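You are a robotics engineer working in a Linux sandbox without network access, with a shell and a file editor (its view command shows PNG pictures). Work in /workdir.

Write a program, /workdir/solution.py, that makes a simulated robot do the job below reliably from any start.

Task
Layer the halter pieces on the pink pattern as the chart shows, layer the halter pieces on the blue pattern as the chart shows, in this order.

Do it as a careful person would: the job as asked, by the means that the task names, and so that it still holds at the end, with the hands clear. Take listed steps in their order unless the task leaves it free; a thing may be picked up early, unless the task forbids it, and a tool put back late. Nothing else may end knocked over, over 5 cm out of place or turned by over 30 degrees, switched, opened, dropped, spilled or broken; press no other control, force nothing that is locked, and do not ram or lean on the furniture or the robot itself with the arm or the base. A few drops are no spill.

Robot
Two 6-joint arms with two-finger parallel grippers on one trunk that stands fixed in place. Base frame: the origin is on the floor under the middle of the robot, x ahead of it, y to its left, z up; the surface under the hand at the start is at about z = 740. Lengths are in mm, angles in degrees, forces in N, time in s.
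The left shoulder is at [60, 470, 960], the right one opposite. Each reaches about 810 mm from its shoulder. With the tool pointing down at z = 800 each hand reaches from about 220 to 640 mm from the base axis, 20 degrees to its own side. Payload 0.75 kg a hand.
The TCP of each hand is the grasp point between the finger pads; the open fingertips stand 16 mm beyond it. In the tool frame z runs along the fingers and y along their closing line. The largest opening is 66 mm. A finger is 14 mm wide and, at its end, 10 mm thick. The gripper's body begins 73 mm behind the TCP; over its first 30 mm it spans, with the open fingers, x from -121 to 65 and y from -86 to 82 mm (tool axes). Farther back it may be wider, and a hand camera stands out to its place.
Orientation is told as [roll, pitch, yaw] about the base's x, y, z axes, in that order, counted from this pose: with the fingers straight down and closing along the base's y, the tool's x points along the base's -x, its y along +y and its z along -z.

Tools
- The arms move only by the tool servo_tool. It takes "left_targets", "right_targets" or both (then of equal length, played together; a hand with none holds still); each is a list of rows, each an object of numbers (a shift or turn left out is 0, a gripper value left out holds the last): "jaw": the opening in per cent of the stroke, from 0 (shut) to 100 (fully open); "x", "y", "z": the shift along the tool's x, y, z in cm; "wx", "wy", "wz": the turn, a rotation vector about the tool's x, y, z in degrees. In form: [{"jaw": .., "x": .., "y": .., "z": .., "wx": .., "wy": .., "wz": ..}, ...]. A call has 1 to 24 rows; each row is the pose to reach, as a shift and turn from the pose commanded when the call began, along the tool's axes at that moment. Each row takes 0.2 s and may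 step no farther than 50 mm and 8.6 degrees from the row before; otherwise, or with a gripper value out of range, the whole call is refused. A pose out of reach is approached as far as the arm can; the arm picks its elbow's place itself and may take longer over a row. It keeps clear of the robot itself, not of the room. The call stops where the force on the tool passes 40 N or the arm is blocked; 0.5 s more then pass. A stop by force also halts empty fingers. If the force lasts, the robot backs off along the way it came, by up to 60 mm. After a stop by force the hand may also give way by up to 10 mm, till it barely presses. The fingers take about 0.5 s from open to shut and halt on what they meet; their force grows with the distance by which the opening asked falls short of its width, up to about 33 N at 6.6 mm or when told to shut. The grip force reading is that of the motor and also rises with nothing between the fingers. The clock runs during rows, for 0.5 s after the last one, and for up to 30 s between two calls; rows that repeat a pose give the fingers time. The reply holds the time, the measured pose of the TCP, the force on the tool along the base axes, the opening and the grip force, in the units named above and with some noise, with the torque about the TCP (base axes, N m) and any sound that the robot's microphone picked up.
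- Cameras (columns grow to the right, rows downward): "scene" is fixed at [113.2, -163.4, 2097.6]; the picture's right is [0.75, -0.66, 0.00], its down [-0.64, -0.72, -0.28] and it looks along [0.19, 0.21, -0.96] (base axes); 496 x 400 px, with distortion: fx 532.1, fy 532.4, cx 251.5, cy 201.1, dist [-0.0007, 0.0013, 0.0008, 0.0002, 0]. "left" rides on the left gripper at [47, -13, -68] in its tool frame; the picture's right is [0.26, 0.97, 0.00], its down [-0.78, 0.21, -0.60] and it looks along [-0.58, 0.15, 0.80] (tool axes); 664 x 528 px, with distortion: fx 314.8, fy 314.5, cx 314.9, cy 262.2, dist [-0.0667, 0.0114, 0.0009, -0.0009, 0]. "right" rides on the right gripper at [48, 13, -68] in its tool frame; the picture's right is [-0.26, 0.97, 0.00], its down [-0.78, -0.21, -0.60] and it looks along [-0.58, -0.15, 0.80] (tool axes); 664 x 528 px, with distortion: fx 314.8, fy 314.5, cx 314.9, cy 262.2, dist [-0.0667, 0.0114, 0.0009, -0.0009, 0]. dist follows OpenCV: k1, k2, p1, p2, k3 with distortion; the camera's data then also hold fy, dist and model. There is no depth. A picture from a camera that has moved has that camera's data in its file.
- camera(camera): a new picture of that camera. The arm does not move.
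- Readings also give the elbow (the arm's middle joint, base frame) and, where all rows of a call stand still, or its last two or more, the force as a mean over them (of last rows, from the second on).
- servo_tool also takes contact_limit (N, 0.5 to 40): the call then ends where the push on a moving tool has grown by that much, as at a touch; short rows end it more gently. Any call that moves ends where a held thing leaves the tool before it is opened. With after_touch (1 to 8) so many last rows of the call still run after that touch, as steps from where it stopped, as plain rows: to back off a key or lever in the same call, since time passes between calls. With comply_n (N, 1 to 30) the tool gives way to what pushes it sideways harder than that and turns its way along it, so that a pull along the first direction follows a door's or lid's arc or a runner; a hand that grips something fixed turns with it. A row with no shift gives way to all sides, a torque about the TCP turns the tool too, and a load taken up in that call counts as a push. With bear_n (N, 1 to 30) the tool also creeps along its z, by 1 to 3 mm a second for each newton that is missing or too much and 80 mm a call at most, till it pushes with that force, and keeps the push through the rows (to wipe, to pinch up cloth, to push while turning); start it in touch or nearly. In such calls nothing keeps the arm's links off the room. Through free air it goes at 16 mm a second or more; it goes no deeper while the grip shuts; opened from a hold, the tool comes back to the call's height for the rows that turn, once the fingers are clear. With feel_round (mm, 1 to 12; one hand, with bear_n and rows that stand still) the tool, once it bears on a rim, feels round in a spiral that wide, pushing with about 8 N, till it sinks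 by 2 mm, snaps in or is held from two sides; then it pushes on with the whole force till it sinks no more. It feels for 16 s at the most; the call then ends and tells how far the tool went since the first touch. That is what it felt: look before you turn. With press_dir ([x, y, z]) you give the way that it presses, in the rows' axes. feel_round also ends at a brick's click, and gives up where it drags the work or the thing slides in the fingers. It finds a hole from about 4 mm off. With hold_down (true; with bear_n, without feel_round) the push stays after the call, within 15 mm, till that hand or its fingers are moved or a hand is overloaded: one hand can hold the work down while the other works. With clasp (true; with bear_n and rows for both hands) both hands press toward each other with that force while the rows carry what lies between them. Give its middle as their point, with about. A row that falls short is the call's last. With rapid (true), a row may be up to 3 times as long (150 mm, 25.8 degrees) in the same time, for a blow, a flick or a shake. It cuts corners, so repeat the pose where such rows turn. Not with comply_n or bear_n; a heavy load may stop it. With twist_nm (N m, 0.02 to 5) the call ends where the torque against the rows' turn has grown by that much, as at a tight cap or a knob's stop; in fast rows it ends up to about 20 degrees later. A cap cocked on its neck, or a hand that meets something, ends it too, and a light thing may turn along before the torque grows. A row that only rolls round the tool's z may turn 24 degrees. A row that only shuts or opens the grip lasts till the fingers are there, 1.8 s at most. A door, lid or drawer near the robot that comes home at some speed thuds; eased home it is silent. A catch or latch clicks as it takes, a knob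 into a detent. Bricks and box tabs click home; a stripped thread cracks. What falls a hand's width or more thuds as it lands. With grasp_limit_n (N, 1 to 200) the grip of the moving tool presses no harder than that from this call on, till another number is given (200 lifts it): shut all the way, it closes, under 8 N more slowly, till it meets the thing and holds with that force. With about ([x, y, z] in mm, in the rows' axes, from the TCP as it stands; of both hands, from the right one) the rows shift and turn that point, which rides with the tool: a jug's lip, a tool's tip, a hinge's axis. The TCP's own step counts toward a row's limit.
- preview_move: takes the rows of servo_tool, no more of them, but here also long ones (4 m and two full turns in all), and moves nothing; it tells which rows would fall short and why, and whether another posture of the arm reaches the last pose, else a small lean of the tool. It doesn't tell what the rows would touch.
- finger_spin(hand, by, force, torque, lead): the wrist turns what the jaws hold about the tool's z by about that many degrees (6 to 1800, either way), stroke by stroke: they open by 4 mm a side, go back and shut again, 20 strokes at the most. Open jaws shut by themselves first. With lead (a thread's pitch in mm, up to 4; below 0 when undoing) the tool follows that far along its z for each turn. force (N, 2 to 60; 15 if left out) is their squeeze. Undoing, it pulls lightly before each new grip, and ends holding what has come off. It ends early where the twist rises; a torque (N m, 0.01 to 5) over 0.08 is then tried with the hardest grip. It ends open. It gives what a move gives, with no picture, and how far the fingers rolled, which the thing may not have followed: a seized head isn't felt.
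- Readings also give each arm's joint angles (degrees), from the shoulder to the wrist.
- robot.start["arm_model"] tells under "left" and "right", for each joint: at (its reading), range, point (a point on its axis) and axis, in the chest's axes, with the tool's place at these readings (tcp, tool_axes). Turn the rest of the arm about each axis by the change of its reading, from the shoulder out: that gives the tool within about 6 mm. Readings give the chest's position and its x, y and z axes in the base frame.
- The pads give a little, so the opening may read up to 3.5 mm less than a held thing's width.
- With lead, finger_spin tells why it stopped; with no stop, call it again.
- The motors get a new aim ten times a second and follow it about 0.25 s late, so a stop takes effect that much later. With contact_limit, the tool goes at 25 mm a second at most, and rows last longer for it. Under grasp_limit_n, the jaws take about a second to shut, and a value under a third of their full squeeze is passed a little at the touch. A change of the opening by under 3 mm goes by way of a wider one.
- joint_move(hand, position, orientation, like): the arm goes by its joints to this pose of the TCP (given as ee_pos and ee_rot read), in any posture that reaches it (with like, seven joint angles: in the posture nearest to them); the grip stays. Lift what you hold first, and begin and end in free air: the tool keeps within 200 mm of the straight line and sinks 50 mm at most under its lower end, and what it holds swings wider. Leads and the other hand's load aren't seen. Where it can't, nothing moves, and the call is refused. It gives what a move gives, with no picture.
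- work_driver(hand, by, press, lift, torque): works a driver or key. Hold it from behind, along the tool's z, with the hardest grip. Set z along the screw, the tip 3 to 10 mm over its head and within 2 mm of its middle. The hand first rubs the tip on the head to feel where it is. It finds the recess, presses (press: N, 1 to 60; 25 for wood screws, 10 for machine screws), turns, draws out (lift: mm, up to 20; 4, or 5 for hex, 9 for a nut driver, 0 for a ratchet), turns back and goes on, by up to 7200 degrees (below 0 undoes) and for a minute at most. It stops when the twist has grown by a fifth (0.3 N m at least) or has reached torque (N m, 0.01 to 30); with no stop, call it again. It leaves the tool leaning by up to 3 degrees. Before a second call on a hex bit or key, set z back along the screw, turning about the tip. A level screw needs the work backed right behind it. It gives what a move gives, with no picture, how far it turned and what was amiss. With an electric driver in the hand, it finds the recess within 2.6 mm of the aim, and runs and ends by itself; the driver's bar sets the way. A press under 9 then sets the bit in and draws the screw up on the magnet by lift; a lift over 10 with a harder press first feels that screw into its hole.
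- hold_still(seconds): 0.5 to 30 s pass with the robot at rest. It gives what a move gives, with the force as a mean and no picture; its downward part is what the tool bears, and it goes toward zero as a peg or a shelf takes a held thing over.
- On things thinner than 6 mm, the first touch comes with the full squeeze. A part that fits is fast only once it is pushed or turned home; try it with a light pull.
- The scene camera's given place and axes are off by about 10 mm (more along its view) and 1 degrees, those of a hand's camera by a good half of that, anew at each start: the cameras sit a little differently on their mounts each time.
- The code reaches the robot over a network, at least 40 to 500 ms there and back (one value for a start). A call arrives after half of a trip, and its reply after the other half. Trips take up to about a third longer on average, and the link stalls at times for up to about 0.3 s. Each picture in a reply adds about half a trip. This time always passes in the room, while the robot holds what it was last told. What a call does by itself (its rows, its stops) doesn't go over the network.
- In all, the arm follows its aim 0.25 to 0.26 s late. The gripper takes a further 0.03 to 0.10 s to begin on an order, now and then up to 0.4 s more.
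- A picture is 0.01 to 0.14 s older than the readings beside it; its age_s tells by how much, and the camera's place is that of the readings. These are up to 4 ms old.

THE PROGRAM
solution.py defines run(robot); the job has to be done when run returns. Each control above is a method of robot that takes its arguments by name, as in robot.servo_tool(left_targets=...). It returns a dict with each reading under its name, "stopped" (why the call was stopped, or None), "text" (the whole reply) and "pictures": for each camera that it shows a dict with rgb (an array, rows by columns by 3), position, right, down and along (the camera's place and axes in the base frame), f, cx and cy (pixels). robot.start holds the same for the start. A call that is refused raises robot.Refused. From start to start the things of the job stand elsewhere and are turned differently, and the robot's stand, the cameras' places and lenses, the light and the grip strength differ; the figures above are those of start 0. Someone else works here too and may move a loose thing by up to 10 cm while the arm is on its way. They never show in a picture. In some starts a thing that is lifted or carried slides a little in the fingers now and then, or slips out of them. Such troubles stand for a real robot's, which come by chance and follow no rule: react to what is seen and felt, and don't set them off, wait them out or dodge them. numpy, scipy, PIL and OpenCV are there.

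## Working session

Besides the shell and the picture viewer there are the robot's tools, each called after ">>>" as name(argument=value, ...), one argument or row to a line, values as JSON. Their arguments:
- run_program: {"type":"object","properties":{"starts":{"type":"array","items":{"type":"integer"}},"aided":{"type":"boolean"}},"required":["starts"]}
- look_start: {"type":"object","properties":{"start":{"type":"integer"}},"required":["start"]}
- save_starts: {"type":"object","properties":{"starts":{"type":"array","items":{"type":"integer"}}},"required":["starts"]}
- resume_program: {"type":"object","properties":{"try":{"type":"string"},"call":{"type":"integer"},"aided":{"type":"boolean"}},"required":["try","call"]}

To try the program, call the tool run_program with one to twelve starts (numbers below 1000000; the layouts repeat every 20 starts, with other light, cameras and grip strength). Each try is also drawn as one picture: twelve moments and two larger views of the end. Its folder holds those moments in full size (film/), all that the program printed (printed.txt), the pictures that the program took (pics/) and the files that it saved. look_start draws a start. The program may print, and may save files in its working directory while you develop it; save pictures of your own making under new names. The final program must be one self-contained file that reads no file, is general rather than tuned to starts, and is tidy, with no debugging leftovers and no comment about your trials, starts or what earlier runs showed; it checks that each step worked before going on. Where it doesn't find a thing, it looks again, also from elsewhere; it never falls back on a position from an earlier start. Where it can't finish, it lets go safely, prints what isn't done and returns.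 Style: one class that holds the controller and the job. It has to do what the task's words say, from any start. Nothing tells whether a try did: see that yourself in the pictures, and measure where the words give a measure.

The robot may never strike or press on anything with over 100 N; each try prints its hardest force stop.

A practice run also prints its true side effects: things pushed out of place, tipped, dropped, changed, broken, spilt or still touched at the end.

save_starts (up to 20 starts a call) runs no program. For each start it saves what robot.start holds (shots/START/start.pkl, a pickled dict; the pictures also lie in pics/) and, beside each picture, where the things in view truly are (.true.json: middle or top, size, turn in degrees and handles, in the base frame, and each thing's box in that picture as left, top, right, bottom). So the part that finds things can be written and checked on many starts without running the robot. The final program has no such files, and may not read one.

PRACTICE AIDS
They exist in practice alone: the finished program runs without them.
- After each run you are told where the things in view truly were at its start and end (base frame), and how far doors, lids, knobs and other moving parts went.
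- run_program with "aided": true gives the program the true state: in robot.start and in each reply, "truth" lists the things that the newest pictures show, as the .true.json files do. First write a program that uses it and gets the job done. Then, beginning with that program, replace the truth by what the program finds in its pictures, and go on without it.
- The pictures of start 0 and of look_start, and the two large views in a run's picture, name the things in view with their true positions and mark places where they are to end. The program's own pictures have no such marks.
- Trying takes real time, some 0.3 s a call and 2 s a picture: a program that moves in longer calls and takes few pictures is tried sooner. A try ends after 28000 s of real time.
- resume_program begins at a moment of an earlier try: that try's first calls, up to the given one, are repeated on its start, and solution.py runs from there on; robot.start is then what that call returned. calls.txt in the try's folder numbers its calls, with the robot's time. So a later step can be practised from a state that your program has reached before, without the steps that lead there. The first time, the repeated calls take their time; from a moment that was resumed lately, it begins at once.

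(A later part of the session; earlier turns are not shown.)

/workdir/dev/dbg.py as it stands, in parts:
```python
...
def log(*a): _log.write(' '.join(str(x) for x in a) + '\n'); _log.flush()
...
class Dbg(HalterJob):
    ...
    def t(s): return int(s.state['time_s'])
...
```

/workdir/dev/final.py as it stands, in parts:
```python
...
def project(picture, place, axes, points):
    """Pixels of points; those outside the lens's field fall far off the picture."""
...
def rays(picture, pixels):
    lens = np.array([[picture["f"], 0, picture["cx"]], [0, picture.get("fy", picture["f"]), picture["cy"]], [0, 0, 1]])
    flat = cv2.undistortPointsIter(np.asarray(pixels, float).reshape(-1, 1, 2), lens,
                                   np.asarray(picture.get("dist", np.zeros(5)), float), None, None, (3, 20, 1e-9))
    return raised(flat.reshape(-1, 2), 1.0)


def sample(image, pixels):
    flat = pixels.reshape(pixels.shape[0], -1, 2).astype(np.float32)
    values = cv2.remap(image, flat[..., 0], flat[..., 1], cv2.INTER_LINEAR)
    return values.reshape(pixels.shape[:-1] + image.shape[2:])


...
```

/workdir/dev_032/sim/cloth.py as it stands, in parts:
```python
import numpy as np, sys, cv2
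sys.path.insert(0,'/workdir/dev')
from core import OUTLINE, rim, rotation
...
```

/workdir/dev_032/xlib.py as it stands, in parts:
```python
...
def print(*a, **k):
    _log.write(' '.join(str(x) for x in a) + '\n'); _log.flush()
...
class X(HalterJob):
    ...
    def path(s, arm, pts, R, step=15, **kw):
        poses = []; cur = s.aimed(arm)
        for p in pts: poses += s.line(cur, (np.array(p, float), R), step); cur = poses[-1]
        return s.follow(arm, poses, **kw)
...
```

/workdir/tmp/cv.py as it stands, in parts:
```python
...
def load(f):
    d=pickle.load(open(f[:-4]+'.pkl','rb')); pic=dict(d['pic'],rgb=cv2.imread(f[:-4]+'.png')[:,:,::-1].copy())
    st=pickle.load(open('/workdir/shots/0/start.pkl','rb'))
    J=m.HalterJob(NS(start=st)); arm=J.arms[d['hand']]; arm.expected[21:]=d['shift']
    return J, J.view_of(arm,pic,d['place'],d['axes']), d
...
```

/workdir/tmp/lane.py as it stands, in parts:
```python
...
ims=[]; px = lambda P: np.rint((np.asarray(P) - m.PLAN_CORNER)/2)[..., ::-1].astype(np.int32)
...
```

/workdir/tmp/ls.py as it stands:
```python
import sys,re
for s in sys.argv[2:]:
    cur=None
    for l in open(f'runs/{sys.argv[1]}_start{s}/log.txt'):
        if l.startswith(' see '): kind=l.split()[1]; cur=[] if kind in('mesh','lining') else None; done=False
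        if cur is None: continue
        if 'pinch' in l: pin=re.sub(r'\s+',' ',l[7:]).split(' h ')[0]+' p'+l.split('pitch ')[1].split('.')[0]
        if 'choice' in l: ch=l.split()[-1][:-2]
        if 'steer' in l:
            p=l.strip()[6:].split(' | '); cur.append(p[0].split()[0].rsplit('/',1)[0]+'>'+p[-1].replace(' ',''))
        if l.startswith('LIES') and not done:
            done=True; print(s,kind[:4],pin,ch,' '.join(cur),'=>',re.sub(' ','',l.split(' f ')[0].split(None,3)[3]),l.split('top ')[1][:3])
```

```bash
cd /workdir && cat > dev/top.py <<'E'
# top.py out cols size span files... : views from above, centred on the gold
import sys, pickle, cv2, numpy as np; sys.path[:0]=['/workdir/dev']
import final as m
out, cols, size, span = sys.argv[1], int(sys.argv[2]), int(sys.argv[3]), float(sys.argv[4]); ims=[]
for f in sys.argv[5:]:
    d=pickle.load(open(f[:-4]+'.pkl','rb')); img=cv2.imread(f[:-4]+'.png')
    ray=d['axes']@m.rays(d['pic'],[[332,264]])[0]; c=d['place']+ray*(750-d['place'][2])/ray[2]
    gs=[t for t in d['truth'] or [] if 'gold' in t['name']]
    if gs: c=np.array(min(gs,key=lambda t:np.linalg.norm(np.array(t['centre'][:2])-c[:2]))['centre'],float)
    c[2]=751; g=np.linspace(span,-span,size)
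    P=c+g[:,None,None]*np.array([1.,0,0])+g[None,:,None]*np.array([0,1.,0])
    im=m.sample(img,m.project(d['pic'],d['place'],d['axes'],P)); im=(255*(im/255.)**0.8).astype(np.uint8)
    cv2.putText(im,f.split('/')[-2][4:].replace('start','s')+' '+f.split('/')[-1][2:14],(4,14),0,0.45,(0,255,255),1); ims.append(im)
while len(ims)%cols: ims.append(ims[0]*0)
cv2.imwrite(out,np.vstack([np.hstack(ims[i:i+cols]) for i in range(0,len(ims),cols)]))
E
F=""; for s in 20 23 27 32 35 22; do F="$F $(ls runs/033_start$s/x_*seegold*.png | sed -n 4p)"; done; F="$F $(ls runs/033_start35/x_*seegold*.png | sed -n 2p) $(ls runs/032_start4/x_*seegold*.png | sed -n 4p) $(ls runs/032_start6/x_*seegold*.png | sed -n 2p)"; python dev/top.py tmp/a.png 5 220 110 $F;  for s in 20 27 32; do sed -n '/RESULT pink cup/,/RESULT blue gold True/p' runs/033_start$s/log.txt | grep -v "survey\|RESULT\|LIES" | cut -c1-100; done
```

```text
 see glitter l [541.7 121.8] 179.8 fit 0.94 1.00 t337
  tow flip l corner 0 facing -1 bend 0.0 cost 101 to [490.7 122. ] -0.2
  there True [ 0.3 -0.1] f 0.99 1.00
  pinch l [-5.2] h 0.2 pitch 0.0 skew -0.0 o 1.7 lands 1 stops 0
 see plain l [474.6 114.5] 3.1 fit 0.34 0.45 t375
  tow home l corner -1 facing 1 bend -3.1 cost 28 to [364.9 -51. ] -0.1
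  there True [-4.5  5.6] f 1.00 1.00
TROUBLE <run_path>.GiveUp: the fingers got no firm hold of the gold piece
 see plain l [476.7 104.6] -0.9 fit 0.97 1.00 t452
  tow home l corner -1 facing 1 bend 0.8 cost 44 to [364.9 -51. ] -0.1
  there True [0.1 0.4] f 0.98 1.00
  pinch l [-5.4] h 0.1 pitch 0.0 skew 0.0 o 1.5 lands 2 stops 0
 see glitter l [488.  114.9] 179.9 fit 0.93 1.00 t334
  tow flip l corner 0 facing -1 bend 0.0 cost 83 to [437. 115.] -0.1
  there True [0.7 0.1] f 0.99 1.00
  pinch l [-9.9] h 0.7 pitch 0.0 skew 0.0 o 1.7 lands 1 stops 1
 see plain l [461.8 118.3] 6.7 fit 0.55 0.60 t374
  tow home l corner -1 facing 1 bend -6.7 cost 140 to [311.2 -57.9] -0.0
  there True [ 1.3 -0.8] f 1.00 1.00
  pinch l [-6.8] h 0.7 pitch 0.0 skew 0.0 o 1.5 lands 1 stops 1
 see glitter l [482.7  65.1] 180.0 fit 0.94 1.00 t332
  tow flip l corner 0 facing -1 bend -12.0 cost 108 to [438.7  82.1] -12.0
  there True [0.4 0.3] f 0.99 1.00
  pinch l [-10.2] h 0.1 pitch 0.0 skew 0.0 o 1.9 lands 2 stops 1
 see plain l [423.7 110.5] 110.8 fit 0.35 0.36 t379
  tow shift l corner 1 facing 1 bend -60.0 cost 255 to [362.8 111.6] 50.8
  there False [-7.3  6.8] f 0.99 1.00
TROUBLE <run_path>.GiveUp: the fingers got no firm hold of the gold piece
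 see plain l [453.6  83.2] -16.8 fit 0.30 0.36 t457
  tow home l corner -1 facing 1 bend 16.7 cost 78 to [ 305.9 -107.8] -0.1
  there True [-4.3  4. ] f 0.96 1.00
TROUBLE <run_path>.GiveUp: the fingers got no firm hold of the gold piece
 see plain l [457.2  78.5] -18.6 fit 0.84 0.99 t538
  tow home l corner -1 facing 1 bend 18.5 cost 80 to [ 305.9 -107.8] -0.1
  there True [-0.7 -2. ] f 0.93 1.00
  pinch l [-7.3] h -0.5 pitch 0.0 skew 0.0 o 1.2 lands 1 stops 0
  stroke [-42.4  48.1] [-7.   2.7]
```

View /workdir/tmp/a.png

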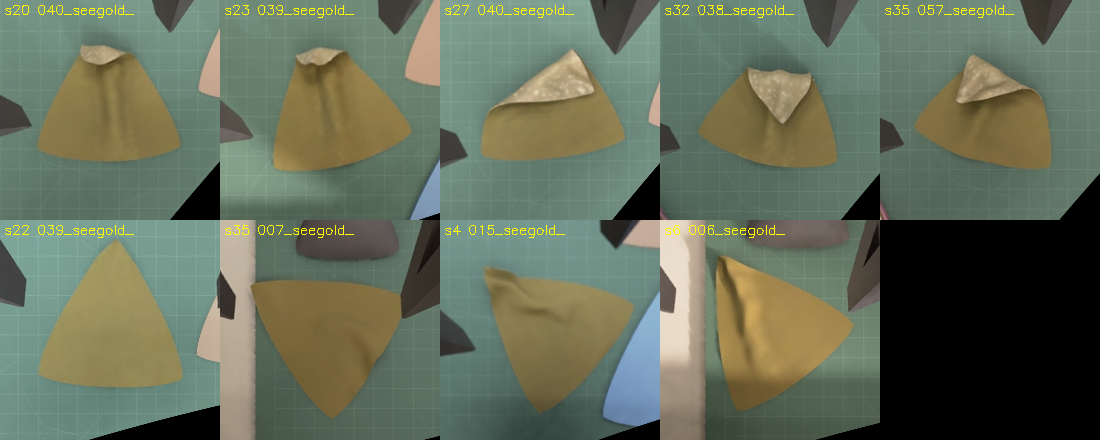

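```bash
cd /workdir && ls dev; grep -l "flip\|turn_over" dev/e*.py; for f in $(grep -l "past" dev/e*.py); do echo "# $f"; grep -n "past\|ENDS\|VARI" $f | cut -c1-220 | head -8; done; for r in 019 020 021 022 023 024 025 026 027 028 029; do f=$(ls -d runs/${r}_* | head -1); echo $r $(ls -d runs/${r}_* | wc -l) $(grep -h -m2 "(-30, \|arc = " $f/solution.py | cut -c1-150); done
```

```text
aim.py
core.py
crop.py
dbg.py
e1.py
e10.py
e11.py
e12.py
e13.py
e14.py
e15.py
e16.py
e17.py
e18.py
e19.py
e2.py
e20.py
e21.py
e22.py
e23.py
e24.py
e25.py
e26.py
e3.py
e4.py
e5.py
e6.py
e7.py
e8.py
e9.py
ed.py
fake.py
final.py
kin0.py
lg.sh
lib0.py
mk.sh
mont.py
p1.py
p1_v2.py
p2.py
p2_v2.py
p3.py
p3_old.py
p3_v2.py
show.sh
sim
tab.py
top.py
vis0.py
wlib.py
xlib.py
ylib.py
dev/e14.py
dev/e15.py
dev/e17.py
dev/e20.py
dev/e24.py
dev/e6.py
# dev/e20.py
26:            s.travel(arm, *[np.r_[placed(-APEX - [past, 0], end), MAT_Z + z, yaw + end[2], -tow.facing * np.radians(lean) * share] for past, z, share in arc], step=10, rest=2)
019 6 A=((-30, 872), (-18, 835), (5, 795), (40, 780)), B=((-30, 872), (-15, 850), (20, 810), (60, 785)),
020 6
021 8
022 8 arc = radius dev dev_032 pics runs shots solution.py start0 tmp abs(bend) fingers = APEX + [[x, y] for x in (-8, 12, 32) for y in (-30, 0, 30)]
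023 1 arc = radius dev dev_032 pics runs shots solution.py start0 tmp abs(bend) fingers = APEX + [[x, y] for x in (-8, 12, 32) for y in (-30, 0, 30)]
024 10 arc = radius dev dev_032 pics runs shots solution.py start0 tmp abs(bend) arc = ((-30, 68, 0.25), (30, 62, 0.75), (60, 45, 1), (85, 28, 1))
025 12 arc = radius dev dev_032 pics runs shots solution.py start0 tmp abs(bend) arc = ((-30, 68, 0.25), (30, 62, 0.75), (60, 45, 1), (85, 28, 1))
026 8 arc = radius dev dev_032 pics runs shots solution.py start0 tmp abs(bend) arc = ((-30, 68, 0.25), (30, 62, 0.75), (60, 45, 1), (85, 28, 1))
027 10 arc = radius dev dev_032 pics runs shots solution.py start0 tmp abs(bend) arc = ((-30, 68, 0.25), (30, 62, 0.75), (60, 45, 1), (85, 28, 1))
028 7 arc = radius dev dev_032 pics runs shots solution.py start0 tmp abs(bend) arc = ((-30, 68, 0.25), (30, 62, 0.75), (60, 45, 1), (85, 28, 1))
029 10 arc = radius dev dev_032 pics runs shots solution.py start0 tmp abs(bend) arc = ((-30, 68, 0.25), (30, 62, 0.75), (60, 45, 1), (85, 28, 1))
```

```bash
cd /workdir && cat dev/e20.py | cut -c1-230; ls dev/sim; grep -h "TRIAL\|variant\|RES" runs/023_*/log.txt runs/021_*/log.txt runs/020_*/log.txt | cut -c1-130 | head -50
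```

```text
class Ex(Dbg):
    def pick(s, name, values):
        v = values[s.rng.integers(len(values))]; s.picks.append(f'{name} {v}'); return v
    def choice(s, name, value): return {'lay': 14.0}.get(name, value)
    def lies_on(s, arm, kind, stack):
        s.ok = super().lies_on(arm, kind, stack); return True
    def worst_miss(s, pose, stack): return min(Dbg.worst_miss(pose, stack), 3.1)
    def snap(s, arm, tag, **k): s.keep(s.look(arm), tag, tip=s.tip_pose(arm), end=s.towed.track[-1], corner=s.towed.corner, hold=vars(s.hold), **k)
    def tow(s, piece, tow, stack):
        s.towed = tow; s.picks = []; arm, track = tow.arm, tow.track
        s.park(s.other(arm))
        hold = s.hold = s.pinch(arm, piece, station=7.0, facing=tow.facing, corner=tow.corner)
        yaw, pitch, _ = arm.turn
        yaw -= wrap(yaw - track[0, 2] - (tow.facing < 0) * np.pi) + track[0, 2]
        def stop(pose, floor, h, lean, less=0.0):
            at = placed([hold.at[0] - slack(h) - less, hold.at[1]], pose); b = s.outward(arm, at)[1]
            return np.r_[at, floor + h, b + np.clip(yaw + pose[2] - b, -WRIST_TURN, WRIST_TURN), lean]
        end = track[-1]
        if tow.flip:
            H = s.pick('H', [60, 80])
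            s.travel(arm, *[stop(pose, MAT_Z, H, pitch * max(1 - 1.5 * k / 12, 0)) for k, pose in enumerate(track)][::2], step=11, rest=2)
            lean = s.pick('lean', [20, 30]); z = s.pick('z', [18, 26])
            arc = ((-30, 38 + H / 2, 0.25), (30, 62, 0.75), (60, 45, 1), (85, 28, 1), (104, z, 1))
            s.travel(arm, *[np.r_[placed(-APEX - [past, 0], end), MAT_Z + z, yaw + end[2], -tow.facing * np.radians(lean) * share] for past, z, share in arc], step=10, rest=2)
            s.settle(arm, 2, 2); s.snap(arm, 'flip'); log('  flip', *s.picks, 'miss', s.tip_pose(arm)[0] - s.aimed(arm)[0])
            HalterJob.let_go(s, arm, opening=50, forward=-30 * tow.facing, rise=42); return
        H = s.pick('H', [60, 80]); iron = s.pick('iron', [0, 0, 1]); R = s.pick('R', [35, 45]); log('  home', *s.picks)
        lean = np.radians(24) * (tow.facing > 0); shares = np.linspace(0, 1, len(track)); top = PATTERN_Z if tow.home else MAT_Z
        floors = MAT_Z + (top - MAT_Z) * np.minimum(2 * shares, 1)
        s.travel(arm, stop(track[0], MAT_Z, 30, pitch), stop(track[0], MAT_Z, H, lean), step=11, rest=2); s.snap(arm, 'start', floor=MAT_Z)
        s.travel(arm, *[stop(pose, floor, H, lean) for pose, floor in zip(track, floors)][2::2], step=11, rest=2)
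        s.settle(arm); s.snap(arm, 'end', floor=top)
        if iron:
            s.travel(arm, stop(end, top, 85, lean / 2, 20), stop(end, top, 85, 0, 60), step=10, rest=2); s.snap(arm, 'iron', floor=top)
            s.travel(arm, stop(end, top, 85, lean / 2, 20), stop(end, top, 60, lean, 4), step=10)
        last = lean * np.interp(placed(APEX, end)[0], [200, 240], [0, 0.6])
        s.travel(arm, *([stop(end, top, 60, lean, 2)] if H > 60 and not iron else []), stop(end, top, R, last, 2), step=6, rest=2)
        s.settle(arm); s.snap(arm, 'low', floor=top)
        HalterJob.let_go(s, arm, opening=16, forward=0)
    def run(s):
        s.rng = np.random.default_rng(int(s.robot.start['pictures']['left']['rgb'].sum()))
        s.survey(first=True)
        for colour in PATTERNS:
            pattern = s.locate(colour, s.choose_pattern(colour).middle)
            s.stacks[colour] = SimpleNamespace(colour=colour, pose=pattern.pose, layers=0)
        try:
            stack = s.stacks['pink']; s.add_layer(stack); stack.layers = 2; s.add_layer(stack)
            s.add_layer(s.stacks['blue'])
        except GiveUp as e: log('gave up', e)
        s.free_hands()
LIMIT = 450
def run(robot):
    try: Ex(Spy(robot)).run()
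    except Exception: log(traceback.format_exc()[-900:])
cloth.py
hang0.pkl
hang1.pkl
hang2.pkl
hang3.pkl
hang4.pkl
hang5.pkl
hang6.pkl
hang7.pkl
lib.py
pin0.pkl
pin3.pkl
t1.py
t2.py
t3.py
t4.py
t5.py
t6.py
t7.py
tow0_36.pkl
tow3_36.pkl
u1.py
u2.py
v1.py
w1.pkl
w1.py
RESULT [20.5 -2.2] ang 3.8 fit 48/120 top 759.0 all [[21, -3]]
RESULT [5.8 1.7] ang -1.1 fit 69/105 top 767.0 all [[22, -2], [5, 2]]
RESULT [ 3.3 -1.6] ang 0.8 fit 79/97 top 767.0 all [[23, -1], [9, 3], [3, -2]]
RESULT [13.3  0.7] ang 4.1 fit 19/100 top 758.0 all [[14, -1]]
RESULT [3.5 0. ] ang 0.7 fit 75/97 top 763.0 all [[14, -1], [3, 0]]
RESULT [14.   1.7] ang -2.0 fit 46/103 top 763.0 all [[14, -1], [3, 0], [15, 2]]
RESULT [ 2.7 -3.9] ang 2.9 fit 73/84 top 757.0 all [[3, -5]]
RESULT [2.1 1.1] ang -0.8 fit 73/90 top 764.0 all [[3, -5], [2, 1]]
RESULT [ 3.2 -0.4] ang 1.5 fit 51/87 top 763.0 all [[3, -5], [2, 1], [3, -1]]
RESULT [24.1 35.1] ang -0.6 fit 28/110 top 773.0 all [[24, 35]]
RESULT [-1.3  2.2] ang -0.1 fit 34/93 top 768.0 all [[24, 35], [0, 2]]
RESULT [0.1 3.1] ang -0.0 fit 41/94 top 769.0 all [[24, 35], [1, 2], [-1, 3]]
RESULT [-8.9 -7.3] ang -0.4 fit 29/82 top 771.0 all [[-10, -4]]
RESULT [2.1 9.2] ang -1.3 fit 21/97 top 779.0 all [[-4, -6], [2, 10]]
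RESULT [-1.7 13.6] ang -2.8 fit 40/94 top 787.0 all [[-3, -6], [17, 16], [-1, 13]]
RESULT [ 16.1 -13.6] ang 0.0 fit 48/87 top 758.0 all [[18, -14]]
RESULT [4.4 0.5] ang 0.1 fit 85/104 top 763.0 all [[18, -14], [4, 0]]
RESULT [26.1 13.3] ang 4.8 fit 62/120 top 755.0 all [[25, 14]]
RESULT [ 3.  -1.1] ang -0.1 fit 73/85 top 762.0 all [[25, 14], [3, -1]]
RESULT [24.1  0.5] ang -0.3 fit 33/106 top 771.0 all [[25, 14], [3, -1], [24, 0]]
RESULT [32.5 17. ] ang 0.3 fit 31/120 top 786.0 all [[33, 17]]
RESULT [20.9  2.8] ang -0.2 fit 26/120 top 772.0 all [[69, 26], [22, 3]]
RESULT [17.4  2.5] ang 0.0 fit 15/119 top 785.0 all [[71, 36], [41, 9], [18, 2]]
RESULT [3.4 2.6] ang -2.9 fit 77/92 top 758.0 all [[3, 3]]
RESULT [3.3 1.3] ang -1.4 fit 74/95 top 764.0 all [[3, 3], [3, 2]]
RESULT [ 4.2 -0.9] ang 0.7 fit 75/96 top 762.0 all [[3, 3], [3, 2], [4, -1]]
RESULT [ 33.  -11.1] ang -0.1 fit 29/120 top 764.0 all [[33, -12]]
RESULT [1.3 3.8] ang -1.0 fit 40/95 top 764.0 all [[33, -12], [1, 4]]
RESULT [ 7.4 -3.9] ang 5.2 fit 66/110 top 760.0 all [[7, -5]]
RESULT [ 4.3 -0.5] ang 0.2 fit 83/106 top 764.0 all [[7, -6], [4, -1]]
RESULT [ 4.2 -1.2] ang 0.7 fit 55/105 top 763.0 all [[8, -6], [4, -1], [4, -2]]
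RESULT [16.8 -9.7] ang -0.1 fit 31/120 top 801.0 all [[16, -11]]
RESULT [13.   4.5] ang 1.9 fit 39/106 top 791.0 all [[57, -8], [9, 4]]
RESULT [ 5.5 -0.7] ang -1.4 fit 65/100 top 779.0 all [[97, -21], [76, -8], [4, 0]]
RESULT [-0.   3.7] ang -0.8 fit 90/104 top 758.0 all [[-1, 4]]
RESULT [ 2.9 -0.7] ang 0.5 fit 59/108 top 762.0 all [[0, 3], [3, -2]]
RESULT [ 10.4 -12. ] ang -0.2 fit 25/120 top 795.0 all [[8, -12]]
RESULT [-4.7 -3.6] ang -0.1 fit 21/89 top 783.0 all [[14, -16], [-5, -1]]
RESULT [ 1.3 -5.4] ang -1.1 fit 39/107 top 781.0 all [[15, -15], [3, 0], [0, -6]]
RESULT [16.9  2.9] ang -2.0 fit 45/111 top 763.0 all [[16, 3]]
RESULT [ 1.5 -2.9] ang 3.4 fit 67/84 top 762.0 all [[16, 3], [1, -4]]
RESULT [ 2.9 -2.8] ang 2.4 fit 81/94 top 764.0 all [[16, 3], [1, -4], [3, -3]]
RESULT [20.5 32.5] ang -0.7 fit 32/105 top 798.0 all [[20, 33]]
RESULT [ 4.  -0.9] ang 2.6 fit 51/102 top 774.0 all [[29, 43], [2, -2]]
RESULT [-1.3  6.7] ang -1.7 fit 83/100 top 777.0 all [[29, 43], [3, -2], [-2, 5]]
RESULT fit 27/68 top 6.0
RESULT fit 59/92 top 758.0
RESULT fit 64/83 top 760.0
RESULT fit 16/51 top 788.0
RESULT fit 41/119 top 769.0
```

```bash
cd /workdir && diff <(sed -n '/^class Ex/,$p' runs/022_start1/solution.py) <(sed -n '/^class Ex/,$p' dev/e20.py) | head -5; for d in runs/022_* runs/023_*; do echo $d $(grep -A3 "^  flip" $d/log.txt | grep "flip H\|see" | sed 's/miss.*//; s/\[.*\]//; s/ t[0-9]*$//' | tr '\n' ' ' | cut -c1-250); done; ls runs/022_start2 runs/023_* | grep png | tr '\n' ' ' | cut -c1-900
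```

```text
0a1,54
> class Ex(Dbg):
>     def pick(s, name, values):
>         v = values[s.rng.integers(len(values))]; s.picks.append(f'{name} {v}'); return v
>     def choice(s, name, value): return {'lay': 14.0}.get(name, value)
runs/022_start0
runs/022_start1
runs/022_start12
runs/022_start15
runs/022_start16
runs/022_start2
runs/022_start3
runs/022_start4
runs/023_start16
film.png p_001_survey.png p_005_lane.png p_038_lane.png p_040_lane.png p_042_lane.png p_044_lane.png x_002_seepink_left.png x_003_seeblue_right.png x_004_seegold_left.png x_006_seegold_left.png x_007_back_right.png x_008_heldplain_right.png x_009_heldplain_right.png x_010_heldplain_right.png x_011_heldplain_right.png x_012_heldplain_right.png x_013_heldplain_right.png x_014_heldplain_right.png x_015_back_right.png x_016_heldplain_right.png x_017_heldplain_right.png x_018_heldplain_right.png x_019_heldplain_right.png x_020_heldplain_right.png x_021_heldplain_right.png x_022_back_right.png x_023_heldplain_right.png x_024_heldplain_right.png x_025_heldplain_right.png x_026_heldplain_right.png x_027_heldplain_right.png x_028_heldplain_right.png x_029_back_right.png x_030_heldplain_right.png x_031_heldplain_right.png x_032_heldplain_right.png x_033_heldplain_right.png x_034_heldplain_right.pn
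```

```bash
cd /workdir && R=$(grep -l "^  flip H" runs/0*/log.txt | cut -c6-8 | sort -u | tr '\n' ' '); echo $R; for f in $(grep -l "^  flip H" runs/0*/log.txt); do echo ${f:5:11} $(grep -A3 "^  flip" $f | grep "flip H\|see" | sed 's/miss.*//; s/\[.*\]//; s/ t[0-9]*$//' | tr '\n' ' ' | cut -c1-250); done
```

```text
025
025_start0/ flip H 80 lean 30 z 26 see plain l 68.3 fit 0.88 0.98 flip H 60 lean 30 z 26 see plain l -11.1 fit 0.98 1.00
025_start1/ flip H 60 lean 30 z 18 see plain l 64.1 fit 0.97 1.00 flip H 80 lean 30 z 18 see plain l -10.3 fit 0.94 1.00
025_start12 flip H 80 lean 30 z 26 see plain l 64.0 fit 0.94 1.00 flip H 60 lean 20 z 26 see plain l 6.1 fit 0.92 1.00
025_start15 flip H 80 lean 30 z 26 see plain l 52.3 fit 0.93 1.00 flip H 80 lean 30 z 26
025_start2/ flip H 60 lean 30 z 18 see plain l 52.8 fit 0.29 0.39
025_start3/ flip H 80 lean 20 z 26 see plain l 57.4 fit 0.59 0.98 flip H 60 lean 20 z 26 see plain r 2.0 fit 0.96 1.00
025_start4/ flip H 60 lean 30 z 18 see plain l 58.4 fit 0.97 1.00 flip H 60 lean 30 z 26 see plain r 61.2 fit 0.98 1.00
025_start5/ flip H 60 lean 30 z 18 see plain l 58.7 fit 0.98 1.00 flip H 80 lean 20 z 26 see plain r 4.4 fit 0.16 0.22
025_start6/ flip H 80 lean 30 z 26 see plain l 57.9 fit 0.96 1.00 flip H 60 lean 20 z 18 see plain r -11.8 fit 0.96 1.00
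025_start7/ flip H 60 lean 20 z 18 see plain l 57.2 fit 0.92 1.00 flip H 60 lean 20 z 18 see plain l -11.1 fit 0.25 0.29
025_start8/ flip H 80 lean 20 z 26 see plain l 62.1 fit 0.96 1.00 flip H 60 lean 30 z 26 see plain r 2.0 fit 0.94 1.00
```

```bash
cd /workdir && for a in "35 pink mesh" "27 blue lining" "20 blue mesh" "24 blue lining"; do set -- $a; echo "== $a"; grep -B9 -m1 "^LIES $2 $3" runs/033_start$1/log.txt | sed -n "/see $3/,\$p" | grep -v there | cut -c1-190; done; python - <<'E'
import glob,re,numpy as np
for f in sorted(glob.glob('/workdir/runs/03[23]*/log.txt')):
    L=open(f).read().split('\n'); out=[]
    for i,l in enumerate(L):
        if 'tow home' in l:
            s=next((x for x in L[i+1:i+9] if x.startswith('LIES') or 'TROUBLE' in x),'')
            if not s.startswith('LIES') or 'None' in s: continue
            c=np.array(eval(s[s.index('[['):s.index(']]')+2]),float); T=np.array([[75,0],[-63,73],[-63,-73.]]); T-=T.mean(0)
            rot=np.degrees((T[:,0]*c[:,1]-T[:,1]*c[:,0]).sum()/(T**2).sum())+(2.2 if '033' in f else 0)
            if abs(c).max()<20: out.append(f"{l.split()[2]}{l.split('facing ')[1].split()[0]} b{l.split('bend ')[1].split('.')[0]} rot {rot:.1f}")
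    print(f[14:-8].replace('start','s'),' | '.join(out))
E
```

```text
== 35 pink mesh
 see mesh l [534.8 243.5] 0.0 fit 0.95 1.00 t164
  pinch l [-6.9] h 0.5 pitch -6.0 skew 0.0 o 1.7 lands 1 stops 0
  steer -47/-2.3/+5 f53,85 | -34/-4.6/+3 f57,93 | -19/-3.7/+12 f71,92 | -9/-3.8/+17 f70,92 | -3/-5.1/+4 f72,94 | 1/-5.7/+1 f87,100
  steer -49/-3.2/+6 f48,80 | -35/-4.0/+5 f49,91 | -17/-3.7/+7 f56,79 | -10/-4.0/+15 f53,84* | -4/-6.4/+5 f57,83 | 1/-7.8/-3 f58,85 | 3/-9.4/-2 f59,78*
  steer -46/+0.7/+9 f45,81 | -33/+0.3/+1 f50,85 | -17/-0.8/-9 f56,89 | -11/-1.6/+5 f58,85* | -2/-2.2/+1 f62,85 | -1/-2.5/+1 f62,86*
LIES pink mesh [[-9, -2], [-9, -7], [-7, -6]] f whole 0.60 rim 0.32 true [-8. -5.] top 763/765 pic 35
== 27 blue lining
 see lining r [487.6 -58.1] -0.1 fit 0.85 1.00 t495
  pinch r [-4.2] h 1.8 pitch -30.0 skew 0.0 o 1.6 lands 1 stops 1
  steer -54/+2.4/+6 f22,76 | -17/+6.1/-12 f45,85 | -9/+3.4/-16 f54,100 | -2/+7.3/+4 f52,100 | -2/+8.5/+6 f63,90* | 2/+6.2/-5 f61,92*
  steer -51/+2.5/+4 f24,73 | -51/+3.9/+5 f21,68* | -2/-0.9/-6 f27,56 | -3/-0.0/+2 f51,57* | -2/+0.4/+2 f50,55*
  steer -50/-0.5/-2 f23,52 | -49/+0.2/-3 f25,57* | -0/-4.4/-3 f61,27 | -0/-5.3/-3 f54,24* | -0/-5.7/-4 f67,26*
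  steer -52/+0.9/-2 f17,66 | -50/+6.6/+4 f22,66* | -1/-2.5/-3 f48,49 | -1/-3.2/-3 f48,48* | -1/-2.8/-3 f47,49*
LIES blue lining [[5, -12], [22, -2], [5, -2]] f whole 0.41 rim 0.54 true [11. -7.] top 757/760/780 pic 81
== 20 blue mesh
 see mesh r [ 365.1 -224.3] -0.0 fit 0.93 1.00 t514
  pinch r [-8.4] h 0.4 pitch 0.0 skew 0.0 o 1.7 lands 1 stops 1
  steer -50/-5.1/+3 f36,96 | -30/-3.9/+18 f55,79 | -21/-2.3/+15 f55,79* | -10/-0.9/+18 f52,75 | -3/-1.8/-1 f55,82 | -1/-1.8/-1 f64,71
  steer -54/-7.0/-5 f47,97 | -29/-3.2/+20 f46,74 | -21/-2.3/+10 f48,72 | -9/-0.7/+21 f55,74 | -2/-1.4/+15 f69,85* | 2/-3.0/+2 f62,82* | 2/-3.2/+2 f62,81*
LIES blue mesh [[1, -12], [1, -6], [5, -8]] f whole 0.78 rim 0.66 true [ 2. -6.] top 757/768 pic 66
== 24 blue lining
 see lining r [ 488.2 -206. ] -0.0 fit 0.94 1.00 t666
  pinch r [-6.6] h 0.1 pitch 0.0 skew 0.0 o 1.7 lands 1 stops 0
  steer -54/+7.3/-2 f54,100 | -30/+4.1/-9 f51,100 | -26/+2.8/-14 f46,69* | -4/-1.5/-15 f55,78 | 6/-1.8/+2 f69,99
LIES blue lining [[3, -2], [3, -5], [5, -5]] f whole 0.83 rim 0.64 true [ 4. -4.] top 757/766/768 pic 63
032_s0 l1 b-51 rot 4.7
032_s1 l1 b-47 rot -1.4 | r1 b-11 rot 0.4
032_s12 l1 b-47 rot 3.5 | l1 b-3 rot 0.9
032_s15 l1 b-49 rot 3.4 | l1 b9 rot 1.0
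032_s19 l1 b-55 rot 3.8 | r1 b29 rot -1.2
032_s2 l1 b-47 rot 1.2
032_s4 l1 b-49 rot 5.7 | r1 b-41 rot 3.2
032_s5 l1 b-47 rot 0.1 | r1 b-13 rot 0.4
032_s6 l1 b-88 rot 0.8
032_s7 l1 b-48 rot -0.2
033_s20 l1 b-46 rot 1.8 | l1 b0 rot 1.9
033_s21 l1 b-45 rot 4.7 | r-1 b-5 rot 1.1
033_s22 l1 b-46 rot -0.2 | l1 b2 rot -2.5
033_s23 l1 b-48 rot 3.1
033_s24 l1 b-50 rot 3.7 | r1 b-9 rot 1.8
033_s26 l1 b-47 rot 0.8 | r-1 b-9 rot -1.7 | r1 b-59 rot -3.8
033_s27 l1 b-49 rot 1.6 | l1 b-6 rot 2.7
033_s32 l1 b-49 rot 4.6 | l1 b18 rot 0.5
033_s35 l1 b-58 rot 0.5
033_s36 l1 b-71 rot -1.5
```

```bash
cd /workdir && python tmp/ls.py 033 20 21 22 23 24 26 27 32 35 36 2>&1 | head -3; sed -i "s/done=False/done=False; ch=''/" tmp/ls.py; python tmp/ls.py 033 20 21 22 23 24 26 27 32 35 36 | cut -c1-150; R=runs/033_start27; python dev/aim.py tmp/a.png 4 280 $(ls $R/x_*heldlining_left.png | sed -n '1p;2p;4p;6p;7p;9p;12p;17p') $(ls runs/033_start35/x_*heldmesh_right.png | sed -n '6p;7p;13p;14p')
```

```text
Traceback (most recent call last):
  File "/workdir/tmp/ls.py", line 12, in <module>
    done=True; print(s,kind[:4],pin,ch,' '.join(cur),'=>',re.sub(' ','',l.split(' f ')[0].split(None,3)[3]),l.split('top ')[1][:3])
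20 mesh  l [-10.2] p0  -47/-1.5>-1/+2.1/+0f78,100* => [[-2,-1],[0,3],[-2,1]] 757
20 lini  l [-8.] p0  -52/-1.1>-2/+0.1/-3f60,94* => [[1,2],[-1,3],[-1,0]] 757
20 mesh  r [-8.4] p0  -50/-5.1>-1/-1.8/-1f64,71 -54/-7.0>2/-3.2/+2f62,81* => [[1,-12],[1,-6],[5,-8]] 757
20 lini  r [-4.5] p-36  -47/-1.3>2/+0.9/-0f71,94 => [[4,-5],[7,-1],[4,-4]] 757
21 mesh  l [-7.7] p-6  -42/-4.2>1/+0.1/+1f83,99* => [[6,-1],[2,3],[2,1]] 758
21 lini  l [-7.3] p-12  -41/+6.7>1/+2.8/+2f70,98 => [[1,3],[4,8],[-1,7]] 757
21 mesh  r [-8.6] p0  -44/-2.0>-2/-0.2/-0f67,98* => [[0,-4],[1,-2],[0,-4]] 757
21 lini  r [-9.] p0  -47/+7.5>-2/+1.8/+1f83,99* => [[0,-4],[1,-2],[-1,-3]] 757
22 mesh  l [-6.4] p0  -45/+3.4>-1/+2.4/+2f71,100 => [[-3,1],[-1,3],[-3,1]] 757
22 lini  l [-8.9] p0  -53/+1.7>-1/+2.9/+0f67,100 => [[0,1],[-1,3],[-2,0]] 757
22 mesh  r [-7.7] p0  -49/+6.9>-1/+4.7/-0f78,98* => [[1,-4],[2,3],[-1,-1]] 758
22 lini  r [-7.7] p0   => [[-186,-74],[-71,-84],[-75,-53]] 758
22 lini  r [-4.1] p-30  -47/+1.7>-2/+0.3/+2f73,83* => [[0,-9],[7,-4],[1,-6]] 757
23 mesh  l [-9.9] p-6  -51/-2.6>-2/+0.4/+1f79,99* => [[0,5],[0,6],[0,5]] 757
23 lini  l [-7.] p-12  -53/-2.8>-2/-0.3/-1f77,93* => [[3,6],[0,6],[0,4]] 757
24 mesh  l [-5.7] p-6  -47/-2.4>-1/+0.1/-0f78,98 => [[1,3],[2,4],[0,3]] 757
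24 lini  l [-9.3] p-12  -56/-6.4>-1/-2.7/-3f79,91 => [[-1,6],[0,3],[0,1]] 756
24 mesh  r [-9.3] p0  -50/+6.3>-1/+0.7/-2f76,100 => [[0,-3],[0,0],[0,-3]] 757
24 lini  r [-6.6] p0  -54/+7.3>6/-1.8/+2f69,99 => [[3,-2],[3,-5],[5,-5]] 757
26 mesh  l [-8.4] p-6  -52/+2.9>-0/+1.3/-1f73,96* => [[1,3],[2,6],[-1,4]] 758
26 lini  l [-8.2] p-12  -57/-5.7>-1/-2.2/-2f84,93 => [[1,4],[1,5],[2,0]] 757
27 mesh  l [-9.6] p0  -48/+0.2>0/+2.6/+0f77,99 => [[-2,0],[1,4],[-3,3]] 758
27 lini  l [-9.3] p0  -49/-2.0>-0/+1.7/-2f77,100 => [[3,-2],[0,3],[-3,1]] 757
27 mesh  r [-8.5] p0  -44/+3.0>-1/-1.2/-1f69,99 => [[1,-3],[0,0],[0,-2]] 758
27 lini  r [-4.2] p-30  -54/+2.4>2/+6.2/-5f61,92* -51/+2.5>-2/+0.4/+2f50,55* -50/-0.5>-0/-5.7/-4f67,26* -52/+0.9>-1/-2.8/-3f47,49* => [[5,-12],[22,-2]
32 mesh  l [-9.2] p0  -36/-4.4>-2/-0.4/-1f73,99* => [[-2,2],[-2,4],[-3,2]] 756
32 lini  l [-9.3] p0  -36/-9.0>2/-1.7/+3f72,100 => [[1,3],[-2,2],[4,-2]] 756
32 mesh  r [-8.8] p0  -49/+0.9>-2/+0.1/+1f78,99 => [[0,-3],[0,-2],[0,-4]] 757
32 lini  r [-7.3] p-12  -54/+5.0>-0/+1.0/-3f74,99* => [[2,-6],[4,-2],[0,-5]] 756
35 mesh  l [-6.9] p-6  -47/-2.3>1/-5.7/+1f87,100 -49/-3.2>3/-9.4/-2f59,78* -46/+0.7>-1/-2.5/+1f62,86* => [[-9,-2],[-9,-7],[-7,-6]] 763
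35 lini  l [-7.] p0  -55/-1.6>1/+1.4/-0f59,81 => [[-4,1],[1,3],[-4,5]] 762
36 mesh  l [-7.4] p0  -7/-0.4>-1/-1.2/-2f79,98 => [[2,3],[1,4],[-1,2]] 758
36 lini  l [-9.5] p0  -8/-2.0>-1/-4.3/-4f82,96* => [[2,4],[-1,3],[0,0]] 757
```

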